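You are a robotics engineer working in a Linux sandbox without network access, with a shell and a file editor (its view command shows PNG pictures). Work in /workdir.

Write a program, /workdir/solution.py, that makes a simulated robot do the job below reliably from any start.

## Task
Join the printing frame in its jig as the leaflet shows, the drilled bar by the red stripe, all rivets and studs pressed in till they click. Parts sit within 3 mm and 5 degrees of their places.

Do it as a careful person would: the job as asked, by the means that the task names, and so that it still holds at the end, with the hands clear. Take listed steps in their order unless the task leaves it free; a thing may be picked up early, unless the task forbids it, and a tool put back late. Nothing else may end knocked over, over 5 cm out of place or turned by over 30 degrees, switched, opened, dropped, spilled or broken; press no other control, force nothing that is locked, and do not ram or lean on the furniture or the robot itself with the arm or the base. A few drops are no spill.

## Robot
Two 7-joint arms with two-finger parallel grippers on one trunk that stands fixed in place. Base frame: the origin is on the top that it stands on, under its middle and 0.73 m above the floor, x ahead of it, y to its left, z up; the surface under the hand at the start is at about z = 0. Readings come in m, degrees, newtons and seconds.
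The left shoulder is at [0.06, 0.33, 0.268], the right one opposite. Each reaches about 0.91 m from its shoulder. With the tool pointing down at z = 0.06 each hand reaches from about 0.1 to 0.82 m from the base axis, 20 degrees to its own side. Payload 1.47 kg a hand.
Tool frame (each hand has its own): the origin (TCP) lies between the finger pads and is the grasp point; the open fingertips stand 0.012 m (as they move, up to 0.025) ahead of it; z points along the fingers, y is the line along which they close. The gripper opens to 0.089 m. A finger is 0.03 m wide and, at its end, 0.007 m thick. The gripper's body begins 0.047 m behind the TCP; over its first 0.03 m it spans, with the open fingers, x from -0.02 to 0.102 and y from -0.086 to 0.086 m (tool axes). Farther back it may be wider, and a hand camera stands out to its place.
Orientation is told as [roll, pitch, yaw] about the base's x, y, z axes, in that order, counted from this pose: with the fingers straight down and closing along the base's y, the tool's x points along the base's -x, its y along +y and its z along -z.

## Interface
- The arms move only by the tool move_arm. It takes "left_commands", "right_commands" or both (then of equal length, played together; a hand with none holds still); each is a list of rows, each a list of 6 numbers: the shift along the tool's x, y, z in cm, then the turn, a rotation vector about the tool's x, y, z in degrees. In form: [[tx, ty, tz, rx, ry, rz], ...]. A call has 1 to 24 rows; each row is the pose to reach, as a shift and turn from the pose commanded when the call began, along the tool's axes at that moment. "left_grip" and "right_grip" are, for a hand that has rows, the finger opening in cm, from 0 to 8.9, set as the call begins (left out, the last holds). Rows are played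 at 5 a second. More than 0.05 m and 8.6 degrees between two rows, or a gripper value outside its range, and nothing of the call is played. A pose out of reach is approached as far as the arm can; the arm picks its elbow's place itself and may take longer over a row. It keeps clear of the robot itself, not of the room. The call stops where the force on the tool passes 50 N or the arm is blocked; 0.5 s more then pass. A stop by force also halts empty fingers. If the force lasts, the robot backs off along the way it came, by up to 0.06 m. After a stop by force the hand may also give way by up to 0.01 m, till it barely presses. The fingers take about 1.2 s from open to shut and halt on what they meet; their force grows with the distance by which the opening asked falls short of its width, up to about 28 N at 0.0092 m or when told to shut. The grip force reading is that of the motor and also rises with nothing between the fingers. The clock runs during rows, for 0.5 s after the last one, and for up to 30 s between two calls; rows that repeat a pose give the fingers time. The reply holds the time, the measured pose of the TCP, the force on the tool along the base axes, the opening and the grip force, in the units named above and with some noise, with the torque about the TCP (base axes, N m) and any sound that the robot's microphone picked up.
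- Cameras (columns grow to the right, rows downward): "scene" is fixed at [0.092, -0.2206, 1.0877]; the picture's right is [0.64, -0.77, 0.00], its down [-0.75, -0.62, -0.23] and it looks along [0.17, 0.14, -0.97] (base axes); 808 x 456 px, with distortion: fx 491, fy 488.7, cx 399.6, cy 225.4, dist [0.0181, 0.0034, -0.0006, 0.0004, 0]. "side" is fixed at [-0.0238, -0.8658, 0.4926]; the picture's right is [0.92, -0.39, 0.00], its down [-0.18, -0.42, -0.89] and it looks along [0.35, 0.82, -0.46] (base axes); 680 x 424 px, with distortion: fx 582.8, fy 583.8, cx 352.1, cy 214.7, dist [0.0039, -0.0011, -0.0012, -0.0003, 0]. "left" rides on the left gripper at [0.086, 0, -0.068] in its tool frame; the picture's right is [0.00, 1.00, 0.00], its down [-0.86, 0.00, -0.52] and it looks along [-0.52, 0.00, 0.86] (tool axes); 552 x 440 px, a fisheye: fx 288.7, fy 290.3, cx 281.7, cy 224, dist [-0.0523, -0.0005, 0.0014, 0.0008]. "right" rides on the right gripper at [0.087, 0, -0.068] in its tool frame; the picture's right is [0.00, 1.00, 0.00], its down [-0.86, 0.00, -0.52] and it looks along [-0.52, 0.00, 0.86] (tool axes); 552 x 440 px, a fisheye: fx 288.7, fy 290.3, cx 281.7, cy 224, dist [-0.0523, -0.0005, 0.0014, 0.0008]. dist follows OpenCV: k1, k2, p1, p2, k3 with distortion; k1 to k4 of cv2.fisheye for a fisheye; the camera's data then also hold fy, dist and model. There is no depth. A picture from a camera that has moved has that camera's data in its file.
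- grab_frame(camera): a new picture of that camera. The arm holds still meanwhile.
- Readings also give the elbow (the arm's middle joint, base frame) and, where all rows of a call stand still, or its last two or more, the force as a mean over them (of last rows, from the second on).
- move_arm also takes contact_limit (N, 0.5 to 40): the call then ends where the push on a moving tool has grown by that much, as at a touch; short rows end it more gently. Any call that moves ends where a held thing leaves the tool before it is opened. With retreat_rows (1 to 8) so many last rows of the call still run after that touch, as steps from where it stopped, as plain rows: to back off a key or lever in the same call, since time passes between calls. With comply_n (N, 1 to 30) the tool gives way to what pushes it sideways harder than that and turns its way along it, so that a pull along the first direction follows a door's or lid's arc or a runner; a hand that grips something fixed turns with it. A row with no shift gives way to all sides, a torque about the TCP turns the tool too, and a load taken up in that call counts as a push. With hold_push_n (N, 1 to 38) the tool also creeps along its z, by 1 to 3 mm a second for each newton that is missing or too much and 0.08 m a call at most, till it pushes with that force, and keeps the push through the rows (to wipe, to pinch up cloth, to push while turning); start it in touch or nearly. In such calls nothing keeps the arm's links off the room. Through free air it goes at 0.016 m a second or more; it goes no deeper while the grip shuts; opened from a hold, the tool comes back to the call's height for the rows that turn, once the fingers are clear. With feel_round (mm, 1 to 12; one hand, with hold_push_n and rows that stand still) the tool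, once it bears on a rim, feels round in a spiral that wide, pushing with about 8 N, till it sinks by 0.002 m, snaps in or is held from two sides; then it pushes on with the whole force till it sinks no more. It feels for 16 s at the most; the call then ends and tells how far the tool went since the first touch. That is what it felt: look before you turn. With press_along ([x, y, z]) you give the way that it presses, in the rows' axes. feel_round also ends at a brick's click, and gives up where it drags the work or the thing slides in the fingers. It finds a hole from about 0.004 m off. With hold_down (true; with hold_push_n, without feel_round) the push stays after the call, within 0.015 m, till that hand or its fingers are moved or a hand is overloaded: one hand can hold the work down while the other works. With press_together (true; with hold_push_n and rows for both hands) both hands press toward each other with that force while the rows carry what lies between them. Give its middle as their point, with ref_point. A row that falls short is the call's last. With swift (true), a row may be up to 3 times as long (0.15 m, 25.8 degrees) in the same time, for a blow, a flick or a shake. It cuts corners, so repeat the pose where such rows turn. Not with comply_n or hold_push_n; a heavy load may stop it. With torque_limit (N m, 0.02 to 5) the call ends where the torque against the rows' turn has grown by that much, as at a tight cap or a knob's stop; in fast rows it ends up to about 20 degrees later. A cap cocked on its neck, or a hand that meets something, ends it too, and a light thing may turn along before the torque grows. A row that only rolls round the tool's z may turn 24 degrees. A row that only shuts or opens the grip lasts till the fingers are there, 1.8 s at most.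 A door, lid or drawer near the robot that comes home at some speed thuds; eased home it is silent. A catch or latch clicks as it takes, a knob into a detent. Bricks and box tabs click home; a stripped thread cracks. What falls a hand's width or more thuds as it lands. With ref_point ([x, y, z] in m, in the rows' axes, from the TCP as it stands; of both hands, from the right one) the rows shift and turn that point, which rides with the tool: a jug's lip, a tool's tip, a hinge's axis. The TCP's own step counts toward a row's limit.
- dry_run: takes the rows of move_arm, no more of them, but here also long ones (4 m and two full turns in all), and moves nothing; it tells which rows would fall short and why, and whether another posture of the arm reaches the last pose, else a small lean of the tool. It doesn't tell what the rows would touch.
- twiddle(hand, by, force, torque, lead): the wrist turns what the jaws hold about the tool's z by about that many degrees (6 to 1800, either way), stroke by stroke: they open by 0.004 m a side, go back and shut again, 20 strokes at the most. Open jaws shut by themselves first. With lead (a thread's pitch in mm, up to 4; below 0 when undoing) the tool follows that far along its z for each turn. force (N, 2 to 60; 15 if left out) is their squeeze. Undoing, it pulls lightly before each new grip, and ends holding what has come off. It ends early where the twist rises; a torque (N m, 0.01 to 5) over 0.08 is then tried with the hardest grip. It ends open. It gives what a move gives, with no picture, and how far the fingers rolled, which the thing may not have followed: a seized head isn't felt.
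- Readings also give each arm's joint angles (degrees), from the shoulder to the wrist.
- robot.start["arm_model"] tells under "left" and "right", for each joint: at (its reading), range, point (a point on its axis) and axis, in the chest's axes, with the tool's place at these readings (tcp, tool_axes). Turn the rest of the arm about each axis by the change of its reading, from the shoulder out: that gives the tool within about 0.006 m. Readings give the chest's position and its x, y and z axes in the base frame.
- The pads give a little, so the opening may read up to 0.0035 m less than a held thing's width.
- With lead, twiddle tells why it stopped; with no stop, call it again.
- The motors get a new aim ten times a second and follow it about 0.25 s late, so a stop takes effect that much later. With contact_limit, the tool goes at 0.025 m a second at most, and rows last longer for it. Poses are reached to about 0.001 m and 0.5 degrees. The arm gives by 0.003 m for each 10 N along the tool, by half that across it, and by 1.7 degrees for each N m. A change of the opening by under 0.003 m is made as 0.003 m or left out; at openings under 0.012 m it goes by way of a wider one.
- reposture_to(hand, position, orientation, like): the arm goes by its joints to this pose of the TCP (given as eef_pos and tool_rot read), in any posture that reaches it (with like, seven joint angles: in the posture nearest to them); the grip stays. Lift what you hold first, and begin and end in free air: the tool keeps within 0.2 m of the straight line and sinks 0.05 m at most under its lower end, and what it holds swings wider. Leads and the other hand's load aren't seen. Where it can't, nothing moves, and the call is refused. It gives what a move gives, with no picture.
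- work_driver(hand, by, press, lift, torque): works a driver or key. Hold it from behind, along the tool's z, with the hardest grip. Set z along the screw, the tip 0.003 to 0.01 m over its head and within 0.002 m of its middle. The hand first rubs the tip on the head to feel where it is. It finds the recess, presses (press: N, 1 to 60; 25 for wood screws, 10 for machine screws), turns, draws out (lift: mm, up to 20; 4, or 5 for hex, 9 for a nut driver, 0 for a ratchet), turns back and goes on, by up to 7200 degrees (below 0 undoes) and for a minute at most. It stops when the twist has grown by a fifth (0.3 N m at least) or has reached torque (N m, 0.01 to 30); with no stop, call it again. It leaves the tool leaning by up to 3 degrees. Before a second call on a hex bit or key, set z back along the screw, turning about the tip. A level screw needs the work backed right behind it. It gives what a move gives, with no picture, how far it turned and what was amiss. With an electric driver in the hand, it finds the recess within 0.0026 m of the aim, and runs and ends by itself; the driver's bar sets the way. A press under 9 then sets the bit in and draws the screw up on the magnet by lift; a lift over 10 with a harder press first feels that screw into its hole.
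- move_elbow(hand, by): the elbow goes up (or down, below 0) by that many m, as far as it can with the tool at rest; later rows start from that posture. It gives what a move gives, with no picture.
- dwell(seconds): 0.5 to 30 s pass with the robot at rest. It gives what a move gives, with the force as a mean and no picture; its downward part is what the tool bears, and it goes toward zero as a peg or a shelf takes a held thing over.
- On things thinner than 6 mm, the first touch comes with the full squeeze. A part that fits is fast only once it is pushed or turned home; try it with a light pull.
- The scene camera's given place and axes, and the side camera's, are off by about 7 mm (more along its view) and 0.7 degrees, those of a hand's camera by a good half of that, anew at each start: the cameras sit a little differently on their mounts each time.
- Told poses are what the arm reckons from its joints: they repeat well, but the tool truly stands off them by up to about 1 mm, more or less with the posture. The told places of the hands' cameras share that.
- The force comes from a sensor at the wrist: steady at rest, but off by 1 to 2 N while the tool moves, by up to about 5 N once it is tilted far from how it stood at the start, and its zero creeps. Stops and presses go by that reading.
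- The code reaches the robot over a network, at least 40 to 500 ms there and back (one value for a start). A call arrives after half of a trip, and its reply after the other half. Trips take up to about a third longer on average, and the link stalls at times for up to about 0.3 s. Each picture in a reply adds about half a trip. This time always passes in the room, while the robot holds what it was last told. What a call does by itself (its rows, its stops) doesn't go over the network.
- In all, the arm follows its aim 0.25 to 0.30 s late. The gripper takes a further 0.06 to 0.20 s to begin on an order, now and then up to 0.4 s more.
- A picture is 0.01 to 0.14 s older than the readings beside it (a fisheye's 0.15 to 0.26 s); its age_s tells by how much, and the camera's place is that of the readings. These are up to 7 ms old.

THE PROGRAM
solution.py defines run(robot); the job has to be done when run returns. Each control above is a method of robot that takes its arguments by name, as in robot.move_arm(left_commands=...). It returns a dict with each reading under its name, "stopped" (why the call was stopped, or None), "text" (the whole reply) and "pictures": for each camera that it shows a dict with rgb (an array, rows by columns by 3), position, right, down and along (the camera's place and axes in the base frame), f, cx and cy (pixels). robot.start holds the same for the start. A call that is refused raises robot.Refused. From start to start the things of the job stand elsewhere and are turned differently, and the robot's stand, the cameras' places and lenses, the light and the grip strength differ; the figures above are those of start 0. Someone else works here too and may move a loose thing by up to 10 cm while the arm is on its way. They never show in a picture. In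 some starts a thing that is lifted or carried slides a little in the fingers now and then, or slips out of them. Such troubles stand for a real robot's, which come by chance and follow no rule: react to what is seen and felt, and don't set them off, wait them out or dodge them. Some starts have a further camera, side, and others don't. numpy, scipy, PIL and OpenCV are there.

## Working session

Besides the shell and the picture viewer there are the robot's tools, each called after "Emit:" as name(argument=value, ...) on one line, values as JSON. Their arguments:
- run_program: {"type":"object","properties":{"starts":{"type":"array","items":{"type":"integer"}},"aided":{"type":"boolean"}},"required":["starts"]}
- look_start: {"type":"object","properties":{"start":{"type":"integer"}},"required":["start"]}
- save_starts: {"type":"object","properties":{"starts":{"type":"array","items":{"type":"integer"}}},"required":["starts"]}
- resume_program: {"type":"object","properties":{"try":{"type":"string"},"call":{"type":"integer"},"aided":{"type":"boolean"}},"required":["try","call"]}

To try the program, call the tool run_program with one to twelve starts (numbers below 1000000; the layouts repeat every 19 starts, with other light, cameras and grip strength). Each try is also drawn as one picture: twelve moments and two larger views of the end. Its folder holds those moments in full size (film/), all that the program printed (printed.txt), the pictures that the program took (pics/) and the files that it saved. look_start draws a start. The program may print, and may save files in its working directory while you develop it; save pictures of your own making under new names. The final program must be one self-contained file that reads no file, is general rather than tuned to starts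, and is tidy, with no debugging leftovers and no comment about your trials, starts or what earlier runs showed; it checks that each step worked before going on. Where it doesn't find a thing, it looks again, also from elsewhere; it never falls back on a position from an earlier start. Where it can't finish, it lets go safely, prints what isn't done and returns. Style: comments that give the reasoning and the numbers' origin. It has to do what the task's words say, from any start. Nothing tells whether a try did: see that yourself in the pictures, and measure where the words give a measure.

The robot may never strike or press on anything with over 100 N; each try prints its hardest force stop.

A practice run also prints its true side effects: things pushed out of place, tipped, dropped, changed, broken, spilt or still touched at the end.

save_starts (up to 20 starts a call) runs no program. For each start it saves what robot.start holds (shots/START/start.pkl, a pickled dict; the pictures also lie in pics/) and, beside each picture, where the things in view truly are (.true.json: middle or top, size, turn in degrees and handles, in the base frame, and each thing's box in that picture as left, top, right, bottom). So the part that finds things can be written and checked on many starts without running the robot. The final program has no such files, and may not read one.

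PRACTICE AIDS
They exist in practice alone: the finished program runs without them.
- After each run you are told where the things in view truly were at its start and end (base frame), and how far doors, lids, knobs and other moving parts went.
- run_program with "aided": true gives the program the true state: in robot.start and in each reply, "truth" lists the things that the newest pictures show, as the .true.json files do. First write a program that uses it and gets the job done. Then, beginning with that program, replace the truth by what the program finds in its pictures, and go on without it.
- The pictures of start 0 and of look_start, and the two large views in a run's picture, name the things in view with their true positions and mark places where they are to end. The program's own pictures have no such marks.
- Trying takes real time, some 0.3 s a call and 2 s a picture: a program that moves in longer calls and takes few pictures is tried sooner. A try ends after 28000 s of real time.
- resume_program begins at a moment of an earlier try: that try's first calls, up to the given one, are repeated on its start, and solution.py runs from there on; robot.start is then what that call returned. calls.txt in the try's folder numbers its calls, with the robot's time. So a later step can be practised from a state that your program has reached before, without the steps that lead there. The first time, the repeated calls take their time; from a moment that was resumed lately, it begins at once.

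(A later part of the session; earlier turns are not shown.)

```bash
cd /workdir && cat src/e_room.py src/f_scene.py
```

```text
# ---------------------------------------------------------------------------
# The room, and moving in it
# ---------------------------------------------------------------------------

class Trouble(Exception):
    """A step that didn't work out, and the places where a part may have got lost over it."""

    def __init__(self, what, *places):
        super().__init__(what)
        self.places = list(places)


@contextlib.contextmanager
def losing(place):
    """Trouble in here means that a part is lost somewhere near this place."""
    try:
        yield
    except Trouble as trouble:
        trouble.places.append(place)
        raise


# The table stands in a corner. With the robot's stand at its nearest, the walls are 0.55 m to
# the left and 0.75 m ahead. A camera's pole leans back from between the arms, whose own
# columns are 0.1 m thick on feet of 0.13 m.
FIXTURES = Thing("fixtures", [
    box((-900, 900), (540, 900), (-100, 1200), "room"),
    box((740, 900), (-900, 900), (-100, 1200), "room"),
    box((-120, 90), (-50, 50), (0, 120), "room"),
    box((-700, 50), (-40, 40), (0, 1200), "room"),
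    *(turned([(0, 68), (215, 50)], "room", (60, y)) for y in (-330, 330))], np.eye(4))

# Long moves stay above whatever lies on the table, seen or not.
CLUTTER = Thing("clutter", [box((130, 740), (-700, 540), (0, 45), "room")], np.eye(4))

WRIST_BALLS = LINK_BALLS[:, 0] >= 4
OUTER_BALLS = LINK_BALLS[:, 0] >= 2
UPPER_BALLS = LINK_BALLS[:, 0] <= 2
LINK_MARGIN = 8 * MM


def skin(solids, spacing):
    """Points along the edges of solids."""
    points = []
    for solid in solids:
        if not solid.marking:
            points.append(solid.corners)
            for a, b in solid.corners[solid.edges[:, :2]]:
                count = int(np.linalg.norm(b - a) / spacing)
                points.append(a + np.linspace(0, 1, count + 2)[1:-1, None] * (b - a))
    return np.vstack(points)


class Hand:
    """The room that a gripper takes up at some opening, with what it holds, in the tool's frame."""

    def __init__(self, opening, load=None):
        shape = gripper_shape(opening)
        self.thing = Thing("gripper", shape, np.eye(4))
        fingers, body = skin(shape[1:3] + shape[4:6], 6 * MM), skin(shape[:1] + shape[3::3] + shape[7:], 25 * MM)
        held = np.zeros((0, 3)) if load is None else apply(load.T, skin(load.solids, 20 * MM))
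        self.fingers, self.points = fingers, np.vstack([fingers, body, held])
        # The body is known less well than the fingers, and is given 4 mm more.
        self.pads = np.r_[np.zeros(len(fingers)), np.full(len(body), 4 * MM), np.zeros(len(held))]


def hand_shape(opening, empty_hand=functools.cache(Hand)):
    return empty_hand(round(float(opening), 4))


def room_around(points, pads, things, far=0.06):
    """Free room round each stack of points (..., n, 3), as far as `far`."""
    flat, pad = points.reshape(-1, 3), np.broadcast_to(pads, points.shape[:-1]).ravel()
    gap = np.full(len(flat), far)
    for thing in things:
        corners = thing.corners()
        beyond = np.maximum(corners.min(0) - flat, flat - corners.max(0)).max(1)
        near = beyond - pad < far
        if near.any():
            gap[near] = np.minimum(gap[near], np.maximum(thing.gap(flat[near]), beyond[near]) - pad[near])
    return gap.reshape(points.shape[:-1]).min(-1)


def room_between(points, pads, balls, radii, far=0.06):
    """Free room between each stack of points (m, n, 3) and each stack of balls (m or 1, k, 3)."""
    squared = ((points ** 2).sum(2)[:, :, None] + (balls ** 2).sum(2)[:, None]
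               - 2 * points @ np.swapaxes(balls, 1, 2))
    return np.minimum((np.sqrt(np.maximum(squared, 0)) - radii - np.reshape(pads, (-1, 1))).min((1, 2)), far)


def hand_room(T, hand, things):
    """Free room round a hand at the tool pose T: to the table and the things."""
    points = apply(T, hand.points)
    room = min((points[:, 2] - hand.pads).min(), room_around(points, hand.pads, [FIXTURES, *things]))
    # Small things could stand between those points, so they are also tried against the solids.
    for thing in things:
        if thing.kind in PINS and np.linalg.norm(thing.position - T[:3, 3]) < 0.25:
            room = min(room, hand.thing.at(T).gap(thing.corners()).min())
    return room


def cheapest(options):
    """The best of some options (cost, label, planner), as (label, plan), or None.

    A planner gives None or (further cost, plan). It is slow, so it is asked only while its option
    could still win.
    """
    best, least = None, np.inf
    for cost, label, planner in sorted(options, key=lambda option: option[0]):
        if cost + 0.3 > least:
            break
        plan = planner()
        if plan and cost + plan[0] < least:
            best, least = (label, plan[1]), cost + plan[0]
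    return best


class Arm:
    """One arm: its readings, its camera, and moves that are checked against the known things."""

    def __init__(self, robot, name, scene):
        self.robot, self.name, self.scene = robot, name, scene
        self.linkage = Linkage(robot.start, name)
        self.side = 1 if name == "left" else -1
        self.other = None
        self.load = None  # the held thing, at its pose in the tool's frame
        self.tries = 0  # at putting it in
        self.read(robot.start)
        self.aim = self.T  # the commanded pose, from which rows are counted
        picture = robot.start["pictures"][name]
        self.camera = Camera(picture["rgb"])
        self.first_view = View(self.camera, picture, self.T, self.opening)
        self.told_mount = inv(self.T) @ self.first_view.told

    def read(self, reply):
        name = self.name
        axes = Rotation.from_euler("xyz", reply[name + "_tool_rot"], degrees=True).as_matrix() @ DOWN
        self.T = pose(reply[name + "_eef_pos"], axes)
        self.q = np.array(reply[name + "_joint angles"], float)
        self.opening = max(0.0, reply[name + "_width"])
        self.squeeze = reply[name + "_finger_force"]
        self.force = np.array(reply[name + "_ft_force"], float)
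        self.reply = reply

    def call(self, control, **arguments):
        reply = getattr(self.robot, control)(**arguments)
        self.read(reply)
        self.other.read(reply)
        if self.load and self.opening < 4 * MM:
            load, self.load, self.aim = self.load, None, self.T
            raise Trouble("the %s has slipped out of the fingers" % load.kind, apply(self.T, load.position))
        return reply

    def look(self):
        self.call("dwell", seconds=0.5)  # a picture is up to 0.26 s old, and the arm swings out first
        picture = self.robot.grab_frame(camera=self.name)["pictures"][self.name]
        view = View(self.camera, picture, self.T, self.opening)
        view.tool = view.told @ inv(self.told_mount)  # finer than the reading, which is rounded
        view.held = [self.load.at(view.tool @ self.load.T)] if self.load else []
        return view

    def hand(self):
        return Hand(self.opening, self.load)

    # -- planning

    def link_room(self, postures, hand, things):
        """Free room round the links, and between the hand and both arms, for each posture."""
        balls, radii = self.linkage.balls(postures), LINK_BALLS[:, 4]
        tools = self.linkage.tools(postures)
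        points = hand.points[::4] @ np.swapaxes(tools[:, :3, :3], 1, 2) + tools[:, None, :3, 3]
        pads, padded = hand.pads[::4], radii + LINK_MARGIN
        other_balls = self.other.linkage.balls(self.other.q)
        other_hand = apply(self.other.T, hand_shape(self.other.opening).points[::4])[None]
        return np.min([
            (balls[..., 2] - padded).min(1),
            room_around(balls[:, OUTER_BALLS][:, 2:], padded[OUTER_BALLS][2:], [FIXTURES, *things]),
            room_between(balls[:, WRIST_BALLS], radii[WRIST_BALLS], balls[:, UPPER_BALLS], radii[UPPER_BALLS]),
            room_between(points, pads, balls[:, ~WRIST_BALLS], radii[~WRIST_BALLS]),
            room_between(balls, padded, other_balls, padded),
            room_between(points, pads, other_balls, padded),
            room_between(other_hand, 0, balls, padded)], axis=0)

    def path_room(self, postures, hand, things):
        """Free room round the whole arm at each posture of a path."""
        tools = self.linkage.tools(postures)
        points = hand.points[::2] @ np.swapaxes(tools[:, :3, :3], 1, 2) + tools[:, None, :3, 3]
        other_hand = hand_shape(self.other.opening).thing.at(self.other.T)
        return np.min([(points[..., 2] - hand.pads[::2]).min(1),
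                       room_around(points, hand.pads[::2], [FIXTURES, other_hand, *things]),
                       self.link_room(postures, hand, things)], axis=0)

    def strain(self, postures):
        """How awkward postures are. Plain ones, far from the limits, are the most predictable."""
        q = np.atleast_2d(postures)
        twisted = (q[:, 0] / 120) ** 2 + (q[:, 2] / 70) ** 2 + (q[:, 4] / 120) ** 2
        return twisted + (np.maximum(25 - self.linkage.slack(q), 0) / 15) ** 2

    def choose(self, poses, hand, things, start=None):
        """Cost and postures for tool poses that are to follow one another by straight moves, or None.

        The last pose is the tight one: the posture is chosen there, and followed backward.
        """
        candidates = self.linkage.postures(poses[-1])
        candidates = candidates[self.linkage.slack(candidates) > 3]
        if not len(candidates):
            return None
        # A roll of the wrist is a harmless move and counts little.
        way = np.abs(candidates - (self.q if start is None else start)) * [1, 1, 1, 1, 1, 1, 0.25]
        cost = self.strain(candidates) + way.max(1) / 120
        order = np.argsort(cost)[:120:2]
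        candidates, cost = candidates[order], cost[order]
        room = self.link_room(candidates, hand, things)
        cost = cost + 2 * (np.maximum(0.03 - room, 0) / 0.03) ** 2
        for k in [k for k in np.argsort(cost) if room[k] > 0][:8:2]:
            chain = [candidates[k]]
            for T in poses[-2::-1]:
                q = self.linkage.follow(chain[0], T)
                if q is None or self.linkage.slack(q) < 3 or self.link_room(q, hand, things)[0] < 0:
                    break
                chain.insert(0, q)
            else:
                return cost[k], chain
        return None

    def plan_reach(self, T, opening, things, lift, start=None):
        """Cost and postures for coming down by `lift` to a tool pose at this opening, or None."""
        hand = hand_shape(opening)
        if hand_room(T, hand, things) < 0.8 * MM:
            return None
        # Little room under the fingertips is normal; little room beside them is a risk.
        room = min(hand_room(shifted(T, height * Z), hand, things) for height in (5 * MM, 15 * MM, 30 * MM))
        choice = room > 0.8 * MM and self.choose([shifted(T, lift * Z), T], hand, things, start)
        return (choice[0] + 3 * max(1 - room / (5 * MM), 0) ** 2, choice[1]) if choice else None

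    def route(self, goal, things):
        """Postures to pass on the way to the goal, so that moves by the joints touch nothing."""
        hand = self.hand()
        ends = self.path_room(np.array([self.q, goal]), hand, things)

        def open_way(a, b):
            share = np.linspace(0, 1, int(np.abs(b - a).max() / 4) + 3)
            path = a + share[:, None] * (b - a)
            # 20 mm of room are asked for, less only near an end that has less itself.
            need = np.min([np.full(len(path), 0.02)]
                          + [room - 2 * MM + 0.0005 * np.abs(path - end).max(1)
                             for room, end in zip(ends, (self.q, goal))], axis=0)
            return (self.path_room(path, hand, things) >= need).all()

        def raised(q, by):
            return self.linkage.follow(q, shifted(self.linkage.tools(q)[0], by * Z))

        if open_way(self.q, goal):
            return [goal]
        for height in (0.05, 0.1, 0.17):
            way = [self.q, raised(self.q, height), raised(goal, height), goal]
            if all(q is not None and self.linkage.slack(q) > 2 for q in way[1:3]):
                if all(open_way(a, b) for a, b in zip(way, way[1:])):
                    return way[1:]
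        # Failing that, two trees of postures grow from both ends till they meet.
        random = np.random.default_rng(0)
        trees = [[[self.q]], [[goal]]]
        for attempt in range(400):
            aim = self.q + random.random() * (goal - self.q) + random.normal(0, 10 + attempt / 8, 7)
            if self.linkage.slack(aim) < 5 or self.path_room(aim[None], hand, things)[0] < 0.03:
                continue
            reached = []
            for tree in trees:
                branch = min(tree, key=lambda way: np.abs(way[-1] - aim).sum())
                if open_way(branch[-1], aim):
                    tree.append(branch + [aim])
                    reached.append(tree[-1])
            if len(reached) == 2:
                return reached[0][1:] + reached[1][-2::-1]
        raise Trouble("the %s arm finds no free way" % self.name)

    # -- moving

    def swing(self, goal, splits=3):
        """One move by the joints. The robot refuses wide arcs, so those are cut in two."""
        T = self.linkage.tools(goal)[0]
        try:
            reply = self.call("reposture_to", hand=self.name, position=T[:3, 3].tolist(), like=goal.tolist(),
                              orientation=Rotation.from_matrix(T[:3, :3] @ DOWN).as_euler("xyz", True).tolist())
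        except self.robot.Refused as refusal:
            if not splits:
                raise Trouble("a move of the %s arm is refused: %s" % (self.name, refusal))
            self.swing((self.q + goal) / 2, splits - 1)
            return self.swing(goal, splits - 1)
        self.aim = self.T if reply["stopped"] else T
        if reply["stopped"]:
            raise Trouble("the %s arm was stopped: %s" % (self.name, reply["stopped"]))

    def travel(self, goal):
        if np.abs(goal - self.q).max() > 0.5:
            for q in self.route(goal, [CLUTTER, *self.scene.things()]):
                self.swing(q)

    def parked(self):
        return self.side * self.T[1, 3] > 0.42 and self.T[2, 3] > 0.24

    def park(self):
        """Takes the hand up and out to its own side, out of the other's way."""
        hand, things = self.hand(), self.scene.things()
        poses = [looking_down((0.33, 0.44 * self.side, 0.26), yaw * self.side) for yaw in (60, 120, 180)]
        best = cheapest((0, T, lambda T=T: self.choose([T], hand, things)) for T in poses)
        if best:
            self.travel(best[1][0])

    def line(self, T, stride=0.025, opening=None, rest=0, **options):
        """A straight move of the tool in rows `stride` long. Returns why it stopped, if it did."""
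        start = self.aim
        distance, turn = apart(start, T)
        count = int(np.clip(np.ceil(distance / stride), 1, 24 - rest))
        count = max(count, int(np.ceil(max(distance / 0.045, turn / 6))))
        rows = []
        for k in range(1, count + 1):
            local = inv(start) @ between(start, T, k / count)
            rows.append([*(100 * local[:3, 3]), *Rotation.from_matrix(local[:3, :3]).as_rotvec(degrees=True)])
        arguments = {self.name + "_commands": np.array(rows + rows[-1:] * rest).tolist(), **options}
        if opening is not None:
            arguments[self.name + "_grip"] = 100 * opening
        stopped = self.call("move_arm", **arguments)["stopped"]
        if stopped and distance > 0:  # the commanded pose stays on the line, as far as the tool got
            T = between(start, T, (self.T[:3, 3] - start[:3, 3]) @ (T[:3, 3] - start[:3, 3]) / distance ** 2)
        self.aim = T if apart(self.T, T)[0] < 4 * MM else self.T
        return stopped

    def set_opening(self, opening):
        self.line(self.aim, opening=opening)

    def feel(self, T, stride=1.2 * MM, limit=3):
        """A slow straight move that ends at a light touch. Returns whether there was one."""
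        return bool(self.line(T, stride, contact_limit=limit))

    def move(self, T):
        """A straight move through free air."""
        stopped = self.line(T)
        if stopped:
            raise Trouble("the %s arm was stopped: %s" % (self.name, stopped))

    def ease(self, T, limit=8):
        """A straight move close to things, which should touch none of them."""
        if self.feel(T, 5 * MM, limit):
            raise Trouble("the %s hand met something" % self.name)

    def let_go(self, opening):
        """Opens the fingers, and returns what they held."""
        part, self.load = self.load.at(self.T @ self.load.T), None
        self.set_opening(opening)
        return part

    def back_off(self):
        """Takes the hand straight up if it is down among the things."""
        low = apply(self.T, self.hand().points)[:, 2].min()
        if low < 0.06:
            self.feel(shifted(self.aim, (0.08 - low) * Z), 4 * MM, 30)

    # -- looking

    def facing(self, target, yaw, pitch, distance):
        """The tool pose that puts a point 8 degrees above the picture's middle, clear of the fingers."""
        R = looking_down(target, yaw, pitch)[:3, :3]
        ray = R @ self.told_mount[:3, :3] @ rot(X, 8) @ Z
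        return pose(target - distance * ray - R @ self.told_mount[:3, 3], R)

    def inspect(self, target, distance, pitches, turn=0):
        """Pictures of a point, one for each pitch of the tool, from sides as far apart as is handy."""
        views, taken, hand, things = [], [], self.hand(), self.scene.things()
        large = [thing for thing in things if thing.gap(target) > 2 * MM]
        for pitch in pitches:
            options = []
            for yaw, farther in itertools.product(np.arange(turn, turn + 360, 30), (1, 1.3)):
                T = self.facing(target, yaw, pitch, distance * farther)
                if hand_room(T, hand, [CLUTTER, *things]) < 0.015:
                    continue
                sight = target + np.linspace(0, 0.7, 40)[:, None] * (apply(T, self.told_mount[:3, 3]) - target)
                alike = sum(np.exp(-(((yaw - other + 180) % 360 - 180) / 55) ** 2) for other in taken)
                options.append((4 * alike + 3 * (farther - 1) + 3 * (room_around(sight, 0, large) < 0), yaw, T))
            best = cheapest((cost, (yaw, T), lambda T=T: self.choose([T], hand, things)) for cost, yaw, T in options)
            if best:
                (yaw, _), chain = best
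                self.travel(chain[0])
                taken.append(yaw)
                views.append(self.look())
        if not views:
            raise Trouble("the %s arm can't look at %s" % (self.name, np.round(target, 2)))
        return views


# ---------------------------------------------------------------------------
# What is where
# ---------------------------------------------------------------------------

def seat(x, y, z, yaw=0):
    return upright(x * MM, y * MM, z * MM, yaw)


# The leaflet's steps in their order: the kind of part, and its place in the jig's frame.
STEPS = {
    "drilled long bar": ("drilled bar", seat(0, 92, 24)),
    "plain long bar": ("plain bar", seat(0, -92, 24)),
    "first short bar": ("short bar", seat(117, 0, 24, 90)),
    "second short bar": ("short bar", seat(-117, 0, 24, 90)),
    "first rivet": ("rivet", seat(117, 92, 36)),
    "second rivet": ("rivet", seat(-117, -92, 36)),
    "third rivet": ("rivet", seat(-117, 92, 36)),
    "fourth rivet": ("rivet", seat(117, -92, 36)),
    "first stud": ("stud", seat(50, 92, 36)),
    "second stud": ("stud", seat(-50, 92, 36))}
LONG_BARS = list(STEPS)[:2]

# Till the leaflet has been seen, the arms keep out of all the room that it could take up.
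BACK_OF_TABLE = Thing("leaflet", [Solid([(x, y, z) for x, z in ((450, 0), (590, 270), (740, 270), (740, 0))
                                         for y in (-380, 300)], "paper")], np.eye(4))


class Scene:
    """The things that have been found, in the base frame."""

    def __init__(self):
        self.jig = self.board = None
        self.leaflet = BACK_OF_TABLE
        self.loose = []  # parts that lie about
        self.built = {}  # parts in the jig, by their step

    def things(self, but=None):
        everything = [self.jig, self.board, self.leaflet, *self.built.values(), *self.loose]
        return [thing for thing in everything if thing is not None and thing is not but]

    def place(self, name):
        return self.jig.T @ STEPS[name][1]

    def move_jig(self, jig):
        self.built = {name: part.at(jig.T @ inv(self.jig.T) @ part.T) for name, part in self.built.items()}
        self.jig = jig

    def missing(self, kind):
        """How many parts of this kind are still needed and haven't been found."""
        needed = sum(STEPS[name][0] == kind for name in STEPS if name not in self.built)
        return needed - sum(part.kind == kind for part in self.loose)

    def forget(self, kinds, spot, radius):
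        self.loose = [part for part in self.loose
                      if part.kind not in kinds or np.abs(part.position - spot)[:2].max() > radius]
```

```bash
cd /workdir && cat src/ff_grips.py
```

```text
# ---------------------------------------------------------------------------
# Ways to take a part, and to lay it down again
# ---------------------------------------------------------------------------

# The tool's pose, the opening before and after the fingers shut, and the part in the tool's frame.
Grip = collections.namedtuple("Grip", "T opening width load")

# Places between the pads: across the finger, and back from its tip.
PAD_PLACES = np.array([(x, 0, -depth) for x in np.arange(-13.5, 13.6, 1.5) for depth in np.arange(1.5, 13, 0.75)]) * MM
LEAST_FREE = 9 * MM  # of a held pin's shank must stand clear of the fingers, to go into its hole


def bar_grips(bar):
    """Ways to take a bar from above by two faces, as (cost, grip)."""
    along = bar.T[:3, 0]
    up = unit(Z - (Z @ along) * along)
    # A bar that leans on something rolls square as the fingers shut.
    roll = max((0, 90, 180, 270), key=lambda roll: bar.T[:3, :3] @ rot(X, roll) @ Z @ up)
    level = pose(bar.position, np.column_stack([along, np.cross(up, along), up]) @ rot(X, -roll))
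    width = 24 * MM if roll % 180 else 26 * MM
    # The camera sees 95 mm along the bar on its own side, so the grip is that near to an end.
    # The fingers cover the upper 16 mm; of a bar that has to be rolled over, only 10 mm.
    usual, rise = (0, 3 * MM) if roll else (half_length(bar) - 92 * MM, -4 * MM)
    for end, offset, pitch in itertools.product((1, -1), {usual, 0, -0.035, 0.055}, (0, 12, -12, 24, -24)):
        R = axes_from(-up, np.cross(-up, end * along)) @ rot(Y, pitch)
        tip = bar.position + end * offset * along
        tip[2] = max(tip[2] + rise, 12 * MM) + 15 * MM * abs(R[2, 0])  # the timber board is 9 mm thick
        T = pose(tip - fingertip(width) * R[:, 2], R)
        for opening, cost in ((0.044, 0), (0.035, 0.7)):
            yield cost + abs(pitch) / 12 + 1.5 * (offset != usual), Grip(T, opening, width, bar.at(inv(T) @ level))


def free_shank(shank, head, width, length):
    """How far a pin's tip stands out from the fingers, with its head's middle at a point of the tool's frame."""
    corners = np.array([(x, 0, fingertip(width) - z) for x in (-15 * MM, 15 * MM) for z in (0, 0.04)])
    return length + HEAD_MIDDLE + head @ shank - (corners @ shank).max()


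def across_head(shank, slants):
    """Tool axes that shut across a pin, as (cost, axes). A slant is the angle from fingers to shank."""
    if abs(shank[2]) > 0.9:
        closings = [(0, unit(np.cross(shank, rot(Z, yaw) @ X))) for yaw in range(0, 360, 30)]
    else:
        closings = [(abs(roll) / 12, side * rot(shank, roll) @ unit(np.cross(shank, Z)))
                    for side in (1, -1) for roll in (0, 20, -20)]
    for (cost, closing), slant in itertools.product(closings, slants):
        R = axes_from(rot(closing, slant) @ shank, closing)
        if R[2, 2] < -0.45:
            yield cost, R


def pin_holds(pin, to_insert):
    """Tool axes for a pin, as (cost, axes, width, the points that should lie between the pads)."""
    shank, (width, length) = -pin.T[:3, 2], pin_size(pin)
    head = apply(pin.T, np.outer(HEAD_MIDDLE + np.linspace(-4, 4, 9) * MM, Z))  # it touches along a line
    if to_insert:
        for cost, R in across_head(shank, (0, 20, -20) if shank[2] < -0.9 else range(-66, 67, 11)):
            yield cost + (shank[2] < -0.9) * angle(R[:, 2], shank) / 25, R, width, head
        return
    # Only to lay it down elsewhere; a shank that points up is turned far by a slanting tool.
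    for cost, R in across_head(shank, range(-180, 180, 15)):
        yield cost + abs(angle(R[:, 2], shank) - 80) / 30, R, width, head
    # Along a wall there is no room for a finger beside the head, but there is at the two ends.
    ends = apply(pin.T, np.outer([pin.solids[0].corners[:, 2].max(), -length], Z))
    if abs(shank[2]) < 0.75:
        for side, skew, share in itertools.product((1, -1), (0, 6, -6, 12, -12), (0, 0.5, 1)):
            closing = unit(rot(Z, skew) @ (shank * [1, 1, share]))
            if angle(closing, shank) < 18:
                R = axes_from(closing[2] * closing - Z, side * closing)
                yield 1 + angle(closing, shank) / 20, R, (ends[1] - ends[0]) @ closing, ends


def pin_grips(pin, things, to_insert):
    """Ways to take a pin, as (cost, grip); with `to_insert` only those that leave its shank free."""
    near = [thing for thing in things if thing.gap(pin.position) < 0.06]
    for cost, R, width, points in pin_holds(pin, to_insert):
        middle, places = points.mean(0), PAD_PLACES + fingertip(width) * Z
        on_pad = places[:, None] + (points - middle) @ R
        margin = np.minimum(15 * MM - np.abs(on_pad[..., 0]), fingertip(width) - on_pad[..., 2])
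        hold = step(margin, 0.5 * MM, 4 * MM).mean(1)
        costs = np.where(hold > 0.57, 5 * (1 - hold) + np.abs(places[:, 0]) / 0.05, np.inf)
        if to_insert:
            free = free_shank(-pin.T[:3, 2] @ R, places, *pin_size(pin))
            costs += np.where(free > LEAST_FREE, np.maximum(14 * MM - free, 0) / (3 * MM), np.inf)
        usable = np.flatnonzero(np.isfinite(costs))
        for play, extra in ((11 * MM, 0), (6 * MM, 1)) if len(usable) else ():
            swept = np.vstack([hand_shape(width + play).fingers, hand_shape(width).fingers])
            fingers = middle + (swept - places[usable, None]) @ R.T
            room = np.minimum(fingers[..., 2].min(1), room_around(fingers, 0, near, 4 * MM))
            total = np.where(room > 1.1 * MM, costs[usable] + np.maximum(2 * MM - room, 0) / MM, np.inf)
            if np.isfinite(total.min()):
                T = pose(middle - R @ places[usable[total.argmin()]], R)
                yield cost + extra + total.min(), Grip(T, width + play, width, pin.at(inv(T) @ pin.T))


def bar_rests(load, jig):
    """Tool poses that put a held bar on the jig's plate, as (cost, pose), but for their height.

    The hand can roll by 55 degrees there. That is 12 degrees past the bar's balance, so a bar that
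    lay on its side or its back settles a quarter turn nearer to upright.
    """
    for x, y, yaw, roll in itertools.product((0, 15, -15), (0, 30, -30), (0, 180), (0, 35, -35, 125, -125)):
        T = jig.T @ seat(x, y, 0, yaw) @ pose(axes=rot(X, roll)) @ inv(load.T)
        if T[2, 2] < -0.5:
            yield abs(roll) / 10 + np.hypot(x, y) / 60, T


def pin_rests(load, near, things):
    """Tool poses that put a held pin on a free spot of the table, as (cost, pose), but for their height."""
    spots = grid(((0.22, 0.56), (-0.54, 0.48)), 0.005, 0.03).reshape(-1, 3)
    room = room_around(spots[:, None], 0, [FIXTURES, *things], 0.09)
    costs = (0.09 - room) / 0.02 + np.linalg.norm(spots - near, axis=1) / 0.15
    # A pin that lies on the table has its shank 12 degrees down; it topples into that from near by.
    for k, yaw, rise in itertools.product(np.argsort(costs)[:12:4], range(0, 360, 60), (-12, 0, 20, -35, -55)):
        R = axes_from(rot(Z, yaw) @ rot(Y, -rise) @ X, -Z) @ axes_from(-load.T[:3, 2], Z - 0.02 * X).T
        if R[2, 2] < -0.5:
            yield costs[k] + abs(rise + 12) / 15, pose(spots[k] - R @ load.position, R)
```

```bash
cd /workdir && sed -n 1,420p src/g_job.py
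```

```text
# ---------------------------------------------------------------------------
# The job
# ---------------------------------------------------------------------------

ATTEMPTS = 12  # at one step, before the job is given up
# The bars are laid out on the left and the pins on the right; what isn't there is sought all over.
LAID_OUT = {"bars": (0.32, 0.28), "pins": (0.33, -0.34)}
ELSEWHERE = list(itertools.product((0.24, 0.44), (-0.45, -0.15, 0.13, 0.4)))

# How far things may seem off from close by; that takes in the arm's own error in the posture.
SEEN_CLOSE = np.array([3 * MM, 3 * MM, 1.5 * MM, 0.006, 0.006, 0.02])
BAR_BELOW = np.array([5 * MM, 5 * MM, 1 * MM, 0.015, 0.015, 0.03])
PIN_BELOW = np.array([2 * MM, 2 * MM, 0.3 * MM, 0.001, 0.001, 0.01])
BAR_IN_HAND = np.array([4 * MM, 0.3 * MM, 3 * MM, 0.005, 0.08, 0.005])
PIN_IN_HAND = np.array([1 * MM, 0.3 * MM, 0.7 * MM, 0.01, 0.03, 0.01])
PIN_IN_HOLE = np.array([0.5 * MM, 0.5 * MM, 4 * MM, 0.02, 0.02, 0.001])


class Job:
    def __init__(self, robot):
        self.scene = Scene()
        self.left, self.right = self.arms = [Arm(robot, name, self.scene) for name in ("left", "right")]
        self.left.other, self.right.other = self.right, self.left
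        self.done = set()
        self.attempts = collections.Counter()
        self.leads = []  # places to look at again, where a part was lost or laid down
        self.bearings = {}  # the pictures by which each arm's camera was calibrated
        self.in_doubt = False  # whether the jig and what is in it have to be looked over
        self.closed_up = False

    def undone(self):
        return [name for name in STEPS if name not in self.done]

    def work(self):
        """Goes through the steps. After trouble it backs off, looks again and carries on from what it sees."""
        while True:
            name = (self.undone() + ["last look"])[0]
            self.attempts[name] += 1
            if self.attempts[name] > ATTEMPTS:
                return
            checkpoint(self, name)
            try:
                for arm in self.arms:
                    arm.back_off()
                self.get_bearings()
                if self.in_doubt or name not in STEPS:
                    self.look_over()
                if not self.undone():
                    return
                self.do_step(self.undone()[0])
            except Trouble as trouble:
                print("%s: %s" % (name, trouble))
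                note('TROUBLE', trouble)
                self.leads += trouble.places
                self.in_doubt = True

    def do_step(self, name):
        scene, kind = self.scene, STEPS[name][0]
        if name not in scene.built:
            arm = self.holder()
            if arm is None:
                self.make_ready(name)
                arm = self.fetch(name)
            arm.tries += 1
            plan = arm.load.kind == kind and arm.tries < 3 and self.plan_set(arm, arm.load, name)
            if not plan:
                return self.lay_down(arm)
            (self.set_bar if kind in BARS else self.set_pin)(arm, name, *plan[1])
        if kind in PINS:
            self.press_pin(name)
        self.done.add(name)

    def finish(self):
        """Lays down what is still held, and takes both hands away."""
        for arm in self.arms:
            for action in (Arm.back_off, self.lay_down, Arm.park):
                try:
                    if arm.load or action != self.lay_down:
                        action(arm)
                except Trouble as trouble:
                    print("at the end: %s" % trouble)

    def holder(self):
        return next((arm for arm in self.arms if arm.load), None)

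    def use(self, arm):
        if not arm.other.parked():
            arm.other.park()
        return arm

    def arms_for(self, point):
        """Both arms, the one on the point's side first."""
        return self.arms if point[1] > 0 else self.arms[::-1]

    # -- finding

    def find_jig(self, arm, distance, pitches):
        """Finds the jig, wherever it has got to, and returns the pictures of it."""
        scene, turn = self.scene, 11 * sum(self.attempts.values()) - 11
        for y in (None, 0, -0.2, 0.2):
            rough = scene.jig if y is None else find_jig(arm.inspect(np.array([0.33, y, 0]), 0.38, [20], turn))
            if rough:
                views = arm.inspect(rough.position, distance, pitches, turn)
                jig = find_jig(views)
                if jig:
                    scene.move_jig(jig)
                    return views
        raise Trouble("the jig isn't to be seen")

    def get_bearings(self):
        """Learns from the jig how each hand's camera sits, and finds the leaflet in the same pictures."""
        scene = self.scene
        for arm in self.arms:
            if arm.name not in self.bearings:
                views = self.find_jig(self.use(arm), 0.31, (20, -15, 20, 0, 20))
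                calibrate(arm.camera, views, scene.jig)
                self.bearings[arm.name] = views
                if len(self.bearings) == 2:
                    scene.leaflet = find_leaflet(sum(self.bearings.values(), [])) or BACK_OF_TABLE

    def look_over(self):
        """Measures the jig and the parts in it anew. What isn't in its place has to be done again."""
        scene = self.scene
        views = self.find_jig(self.holder() or self.use(self.busiest()), 0.3, (5, 5, 5))
        fastened = any(STEPS[name][0] in PINS for name in self.done)
        for name, part in list(scene.built.items()):
            others = scene.things(but=part)
            if part.kind in BARS:
                inward = -unit((part.position - scene.jig.position) * [1, 1, 0])
                guesses = [part.at(shifted(part.T, by * MM * inward)) for by in (0, 7, 14)]
                seen, share = best_fit(guesses, views, FLAT, (6, 4, 3), others, enough=0.6)
            else:
                guesses = [part.at(shifted(scene.place(name), by * MM * Z)) for by in (0, 5, 10, 15)]
                seen, share = best_fit(guesses, views, PIN_IN_HOLE, (4, 3), others, enough=0.5)
            note('look over', name, tw(inv(part.T) @ seen.T), 'support %.2f' % share)
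            if share > (0.45 if part.kind in BARS else 0.25):
                scene.built[name] = seen
            elif not (fastened and name in self.done):  # what has clicked in doesn't come out again
                del scene.built[name]
                self.done.discard(name)
                self.leads.append(part.position)
                self.closed_up = False
        self.in_doubt = False

    def busiest(self):
        return self.right if self.left.parked() else self.left

    def survey(self, spot, kind, turn):
        """Looks at the table round a spot from four sides, for bars or for pins."""
        scene, radius = self.scene, 0.22
        spot = np.r_[np.clip(spot[:2], (0.2, -0.5), (0.5, 0.45)), 0.02]
        views = self.use(self.arms_for(spot)[0]).inspect(spot, 0.32, (0, 0, 0, 0), turn)
        if kind in BARS:
            scene.forget(BARS, spot, radius)
            count = sum(max(scene.missing(other), 0) for other in BARS)
            scene.loose += find_bars(views, scene.things(), spot, radius, max(count, 1))
        else:
            board = find_board(views)
            if board and np.linalg.norm(board.position - spot) < radius + 0.05:
                scene.board = board
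            scene.loose += self.find_pins(views, spot, radius)
        note('survey', np.round(spot, 2), [(t.kind, tw(t.T)) for t in scene.loose])

    def find_pins(self, views, spot, radius):
        """The pins round a spot, in place of those known there: first the standing ones, then the surest."""
        scene = self.scene
        scene.forget(PINS, spot, radius)
        holes = apply(scene.board.T, np.array(BOARD_HOLES) * MM) if scene.board else []
        pins = pins_in_holes(views, [at for at in holes if np.abs(at - spot)[:2].max() < radius], scene.things())
        for kind in PINS:
            # Something else may have been taken for a pin, so one more than is missing is looked for.
            while sum(pin.kind == kind for pin in pins) <= scene.missing(kind):
                pin = loose_pin(views, kind, scene.things() + pins, spot, radius)
                if pin is None:
                    break
                pins.append(pin)
        return pins

    def seek(self, kind, turn):
        """Looks where parts were lost, and then farther and farther off till one of this kind is known."""
        home = np.array(LAID_OUT["bars" if kind in BARS else "pins"])
        last = self.leads[-1][:2] if self.leads else home
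        spots = [home] + sorted(np.array(ELSEWHERE), key=lambda spot: np.linalg.norm(spot - last))
        while self.leads or not any(part.kind == kind for part in self.scene.loose):
            if not self.leads and not spots:
                raise Trouble("no %s is to be seen" % kind)
            spot = self.leads.pop() if self.leads else spots.pop(0)
            self.leads = [lead for lead in self.leads if np.linalg.norm(lead[:2] - spot[:2]) > 0.08]
            self.survey(spot, kind, turn)

    def inspect_pin(self, arm, pin, turn):
        """The pin, measured from close by and from three sides, as are its neighbours."""
        scene = self.scene
        views = self.use(arm).inspect(pin.position, 0.18, (-12, -12, -12), turn)
        if scene.board and scene.board.gap(pin.position) < 0.06:
            board, share = best_fit([scene.board], views, SEEN_CLOSE, (8, 5, 3), scene.things(but=scene.board))
            note('board', tw(inv(scene.board.T) @ board.T), 'support %.2f' % share)
            if share < 0.45:
                scene.board = None
                scene.forget(PINS, board.position, 0.2)
                raise Trouble("the rivets' board isn't where it was", board.position)
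            scene.board = board
        found = self.find_pins(views, pin.position, 0.045)
        scene.loose = found + scene.loose
        found = [other for other in found if other.kind == pin.kind]
        if not found:
            raise Trouble("a %s isn't where it was" % pin.kind, *[pin.position] * (scene.missing(pin.kind) > 0))
        found = min(found, key=lambda other: np.linalg.norm(other.position - pin.position))
        note('pin', tw(pin.T)[:3], '->', tw(found.T)[:3], np.round(-found.T[:3, 2], 2), np.round(pin_evidence(found, views, scene.things(but=found)), 2))
        return found

    def sight_jig(self, view):
        """The jig's pose as the arm has to take it in the posture of this view."""
        scene = self.scene
        jig, share = best_fit([scene.jig], [view], SEEN_CLOSE, (8, 5, 3, 3), scene.things(but=scene.jig))
        note('jig', tw(inv(scene.jig.T) @ jig.T), 'support %.2f' % share)
        if share < 0.4:
            raise Trouble("the jig isn't where it was")
        return jig.T

    def sight_built(self, view, jig, name, spread):
        """Measures a part in the jig, which this view shows at the pose `jig`. Returns its support."""
        scene = self.scene
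        part, change = scene.built[name], jig @ inv(scene.jig.T)
        others = [thing.at(change @ thing.T) for thing in scene.things(but=part)]
        guesses = [part.at(change @ part.T)] if part.kind in BARS else [
            part.at(shifted(change @ part.T, height * MM * Z)) for height in (2, 8, 14)]
        seen, share = best_fit(guesses, [view], spread, (6, 4, 3), others)
        scene.built[name] = seen.at(inv(change) @ seen.T)
        note('built', name, tw(inv(scene.place(name)) @ scene.built[name].T), 'support %.2f' % share)
        return share

    def sight_hole(self, view, name):
        """The mouth of the hole for a pin, as the arm has to take it in the posture of this view."""
        scene = self.scene
        jig, place, holes = self.sight_jig(view), scene.place(name), []
        for other, bar in list(scene.built.items()):
            if bar.kind in BARS and min(bar.gap(place[:3, 3] - np.outer([6 * MM, 18 * MM], Z))) < 0:
                self.sight_built(view, jig, other, FLAT * 0.1)
                marks = apply(scene.built[other].T, [solid.middle for solid in bar.solids if solid.marking])
                holes.append(marks[np.linalg.norm(marks - place[:3, 3], axis=1).argmin()])
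        # At a corner the pin has to pass the holes of two bars.
        place[:2, 3] = np.mean(holes, axis=0)[:2]
        note('hole', np.round(apply(inv(scene.place(name)), holes) / MM, 1).tolist())
        return jig @ inv(scene.jig.T) @ place

    def sight_load(self, arm):
        """Measures how the held part sits in the fingers, and returns the picture."""
        view, load = arm.look(), arm.load
        view.held = []
        if load.kind in BARS:
            slides = [(0, 0, 0), (0, 0, 5), (0, 0, -5), (0, 6, 0), (8, 0, 0), (-8, 0, 0), (0, 0, 11), (0, 0, -11)]
            spread, reaches, enough, least = BAR_IN_HAND, (14, 8, 5, 3, 3), 0.6, 0.4
        else:
            slides = [(0, 0, 0), (3, 0, 0), (-3, 0, 0), (0, 3, 0)]
            spread, reaches, enough, least = PIN_IN_HAND, (8, 5, 3, 3), 0.4, 0.15
        pad = pose(fingertip(arm.opening) * Z - 8 * MM * Z)  # a part slides on the pads, and pivots there
        guesses = [load.at(view.tool @ pad @ pose((x * MM, 0, z * MM), rot(Y, turn)) @ inv(pad) @ load.T)
                   for x, z, turn in slides]
        seen, share = best_fit(guesses, [view], spread, reaches, self.scene.things(), view.tool[:3, :3], enough)
        note('in hand', np.round((apply(inv(view.tool), seen.position) - load.position) / MM, 1), tw(inv(view.tool) @ seen.T @ inv(load.T))[3:], 'support %.2f' % share)
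        if share < least:
            raise Trouble("the %s has shifted in the fingers" % load.kind)
        arm.load, view.held = seen.at(inv(view.tool) @ seen.T), [seen]
        return view

    # -- taking parts

    def plan_set(self, arm, load, name, start=None):
        """For putting in a held part: (cost, (its pose at its place as it is let go, postures)), or None."""
        things, place = self.scene.things(), self.scene.place(name)
        if load.kind in BARS:
            opening, lift, ways = 0.038, 0.07, [upright(0, 0, 0, yaw) for yaw in (0, 180)]
        else:
            width, length = pin_size(load)
            free = free_shank(-load.T[:3, 2], apply(load.T, HEAD_MIDDLE * Z), width, length)
            if free < LEAST_FREE - 1.5 * MM or abs(load.T[1, 2]) > 0.2:
                return None
            out = max(length - free + 1.5 * MM, 2.5 * MM)  # the last 2 mm are left to the press
            opening, lift, ways = width + 10 * MM, 0.05, [upright(0, 0, out, yaw) for yaw in range(0, 360, 20)]

        def planner(way):
            T = place @ way @ inv(load.T)
            plan = T[2, 2] < -0.3 and arm.plan_reach(T, opening, things, lift, start)
            return plan and (plan[0], (plan[0], (way, plan[1])))

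        best = cheapest((0, None, lambda way=way: planner(way)) for way in ways)

    def plan_take(self, arm, choices, name=None):
        """The best of some (cost, grip, part), as ((grip, part), postures), or None.

        With a step's name, the grip must also serve to put the part in.
        """
        onward = {}

        def planner(grip, part):
            take = arm.plan_reach(grip.T, grip.opening, self.scene.things(but=part), 0.07)
            if not take or name is None:
                return take
            # The way on depends on little but how the part sits in the hand.
            key = tuple(np.round(grip.load.T[:3, 2], 2)) + tuple(np.round(grip.load.position / 0.02))
            if key not in onward:
                onward[key] = self.plan_set(arm, grip.load, name, take[1][0])
            return onward[key] and (take[0] + onward[key][0], take[1])

        return cheapest((cost, (grip, part), lambda way=(grip, part): planner(*way)) for cost, grip, part in choices)

    def fetch(self, name):
        """Takes a part for a step: so that it can be put in, or else so that it can be laid down better."""
        scene, kind, turn = self.scene, STEPS[name][0], 11 * self.attempts[name] - 11
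        self.seek(kind, turn)
        parts = [part for part in scene.loose if part.kind == kind]
        for arm in self.arms_for(parts[0].position):
            self.use(arm)
            if kind in BARS:
                direct = rough = [(cost, grip, bar) for bar in parts for cost, grip in bar_grips(bar)]
            else:
                parts = [self.inspect_pin(arm, parts[0], turn)]
                pin, others = parts[0], scene.things(but=parts[0])
                direct, rough = (((cost, grip, pin) for cost, grip in pin_grips(pin, others, to_insert))
                                 for to_insert in (True, False))
                # The slope of a pin that leans with its shank up can't be measured well enough.
                direct = direct if pin.T[2, 2] > 0.1 else ()
            best = self.plan_take(arm, direct, name) or self.plan_take(arm, rough)
            if best:
                return self.take(arm, *best[0], best[1])
        scene.loose = [part for part in scene.loose if part is not parts[0]] + parts[:1]
        raise Trouble("there is no way to take a %s" % kind)

    def take(self, arm, grip, part, postures):
        scene, others, is_bar = self.scene, self.scene.things(but=part), part.kind in BARS
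        note('take', part.kind, tw(grip.load.T)[:3], np.round(-grip.load.T[:3, 2], 2), 'opening %.1f' % (grip.opening / MM), 'tool', np.round(grip.T[:3, 2], 2))
        arm.set_opening(grip.opening)
        arm.travel(postures[0])
        scene.loose = [other for other in scene.loose if other is not part]
        with losing(part.position):
            if not is_bar:
                arm.ease(shifted(grip.T, 0.04 * Z))
            spread, reaches = (BAR_BELOW, (10, 6, 4, 3)) if is_bar else (PIN_BELOW, (8, 5, 3, 3))
            seen, share = best_fit([part], [arm.look()], spread, reaches, others)
            note('below', np.round((seen.position - part.position) / MM, 1), tw(seen.T @ inv(part.T))[3:], 'support %.2f' % share)
            if share < (0.5 if is_bar else 0.3):
                raise Trouble("the %s isn't where it was" % part.kind)
            turn = Rotation.from_matrix((seen.T @ inv(part.T))[:3, :3]).as_rotvec(degrees=True)[2]
            T = upright(*seen.position[:2], 0, turn) @ shifted(grip.T, -part.position * [1, 1, 0])
            arm.ease(shifted(T, 0.028 * Z))
            # A touch on the last 2 mm is the table, which is a little nearer than it looked.
            if arm.feel(T, 1.5 * MM) and arm.T[2, 3] > T[2, 3] + 2 * MM:
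                raise Trouble("the fingers met something on their way to the %s" % part.kind)
            arm.set_opening(0)
            note('width %.1f of %.1f' % (arm.opening / MM, grip.width / MM))
            if not -4 * MM < arm.opening - grip.width < 2.5 * MM:
                arm.set_opening(grip.opening)
                raise Trouble("the fingers missed the %s" % part.kind)
        off = (inv(arm.T) @ T)[:3, 3] * [1, 0, 1]
        arm.load, arm.tries = grip.load.at(shifted(grip.load.T, off)), 0
        arm.ease(shifted(T, 0.025 * Z), 30)
        arm.move(shifted(T, 0.07 * Z))
        return arm

    def lay_down(self, arm):
        """Lays the held part on a free spot, turned toward the way in which it is best taken."""
        scene, load, things = self.scene, arm.load, self.scene.things()
        opening = arm.opening + (4 * MM if load.kind in BARS else 8 * MM)
        hand, part = hand_shape(opening).points, apply(load.T, skin(load.solids, 10 * MM))
        if load.kind in BARS:
            floor, rests = PLATE * MM, bar_rests(load, scene.jig)
        else:
            floor, rests = 0, pin_rests(load, arm.T[:3, 3] * [1, 1, 0], things)
        options = []
        for cost, T in rests:
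            hand_low, part_low = (apply(T, points)[:, 2].min() for points in (hand, part))
            T = shifted(T, (floor - min(hand_low - 1.2 * MM, part_low)) * Z)
            if room_around(apply(T, part) + 8 * MM * Z, 0, things) > 6 * MM:
                fall = max(part_low - hand_low + 1.2 * MM, 0)
                options.append((cost + fall / (4 * MM), (T, fall), lambda T=T: arm.plan_reach(T, opening, things, 0.06)))
        best = cheapest(options)
        if not best:
            raise Trouble("there is no room to lay down the %s" % load.kind)
        (T, fall), postures = best
        note('lay down', tw(T @ load.T)[:3], np.round(-(T @ load.T)[:3, 2], 2), 'fall %.1f' % (fall / MM), 'tool', np.round(T[:3, 2], 2))
        arm.travel(postures[0])
        arm.ease(shifted(T, 0.02 * Z))
        arm.feel(shifted(T, -2.5 * MM * Z) if fall == 0 else T, 1 * MM)
        note('at', (arm.T[2, 3] - T[2, 3]) / MM)
        lying = arm.let_go(opening)
        if load.kind in BARS:
            self.leads.append(lying.position)
        else:
            scene.loose.insert(0, lying)
        arm.feel(arm.aim @ pose(-0.02 * Z), 2 * MM, 10)
        arm.move(shifted(arm.aim, 0.05 * Z))

    # -- putting parts in

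    def make_ready(self, name):
        """Brings the long bars to where the next part needs them."""
        scene, kind = self.scene, STEPS[name][0]
        if kind == "short bar" and self.attempts[name] > 1:
            for other in LONG_BARS:
                ends = apply(inv(scene.jig.T) @ scene.built[other].T, [0.117 * X, -0.117 * X])
                inward = abs(STEPS[other][1][1, 3]) - np.abs(ends[:, 1]).min()
                if inward > 0:
                    self.shove(other, inward + 1.3 * MM)
        # With the plain bar slid toward the drilled one, the frame's 3.2 mm of play is gone, and
        # the laps' holes are in line.
        if kind in PINS and not self.closed_up:
            self.shove("plain long bar", -3.2 * MM)
            self.closed_up = True

    def shove(self, name, outward):
        """Slides a long bar outward or inward with one of the open fingers, till it bears on something."""
        scene, bar = self.scene, self.scene.built[name]
        for arm in self.arms:
            self.use(arm)
            best = cheapest((cost, grip.T, lambda T=grip.T: arm.plan_reach(T, 0.04, scene.things(), 0.07))
                            for cost, grip in bar_grips(bar))
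```

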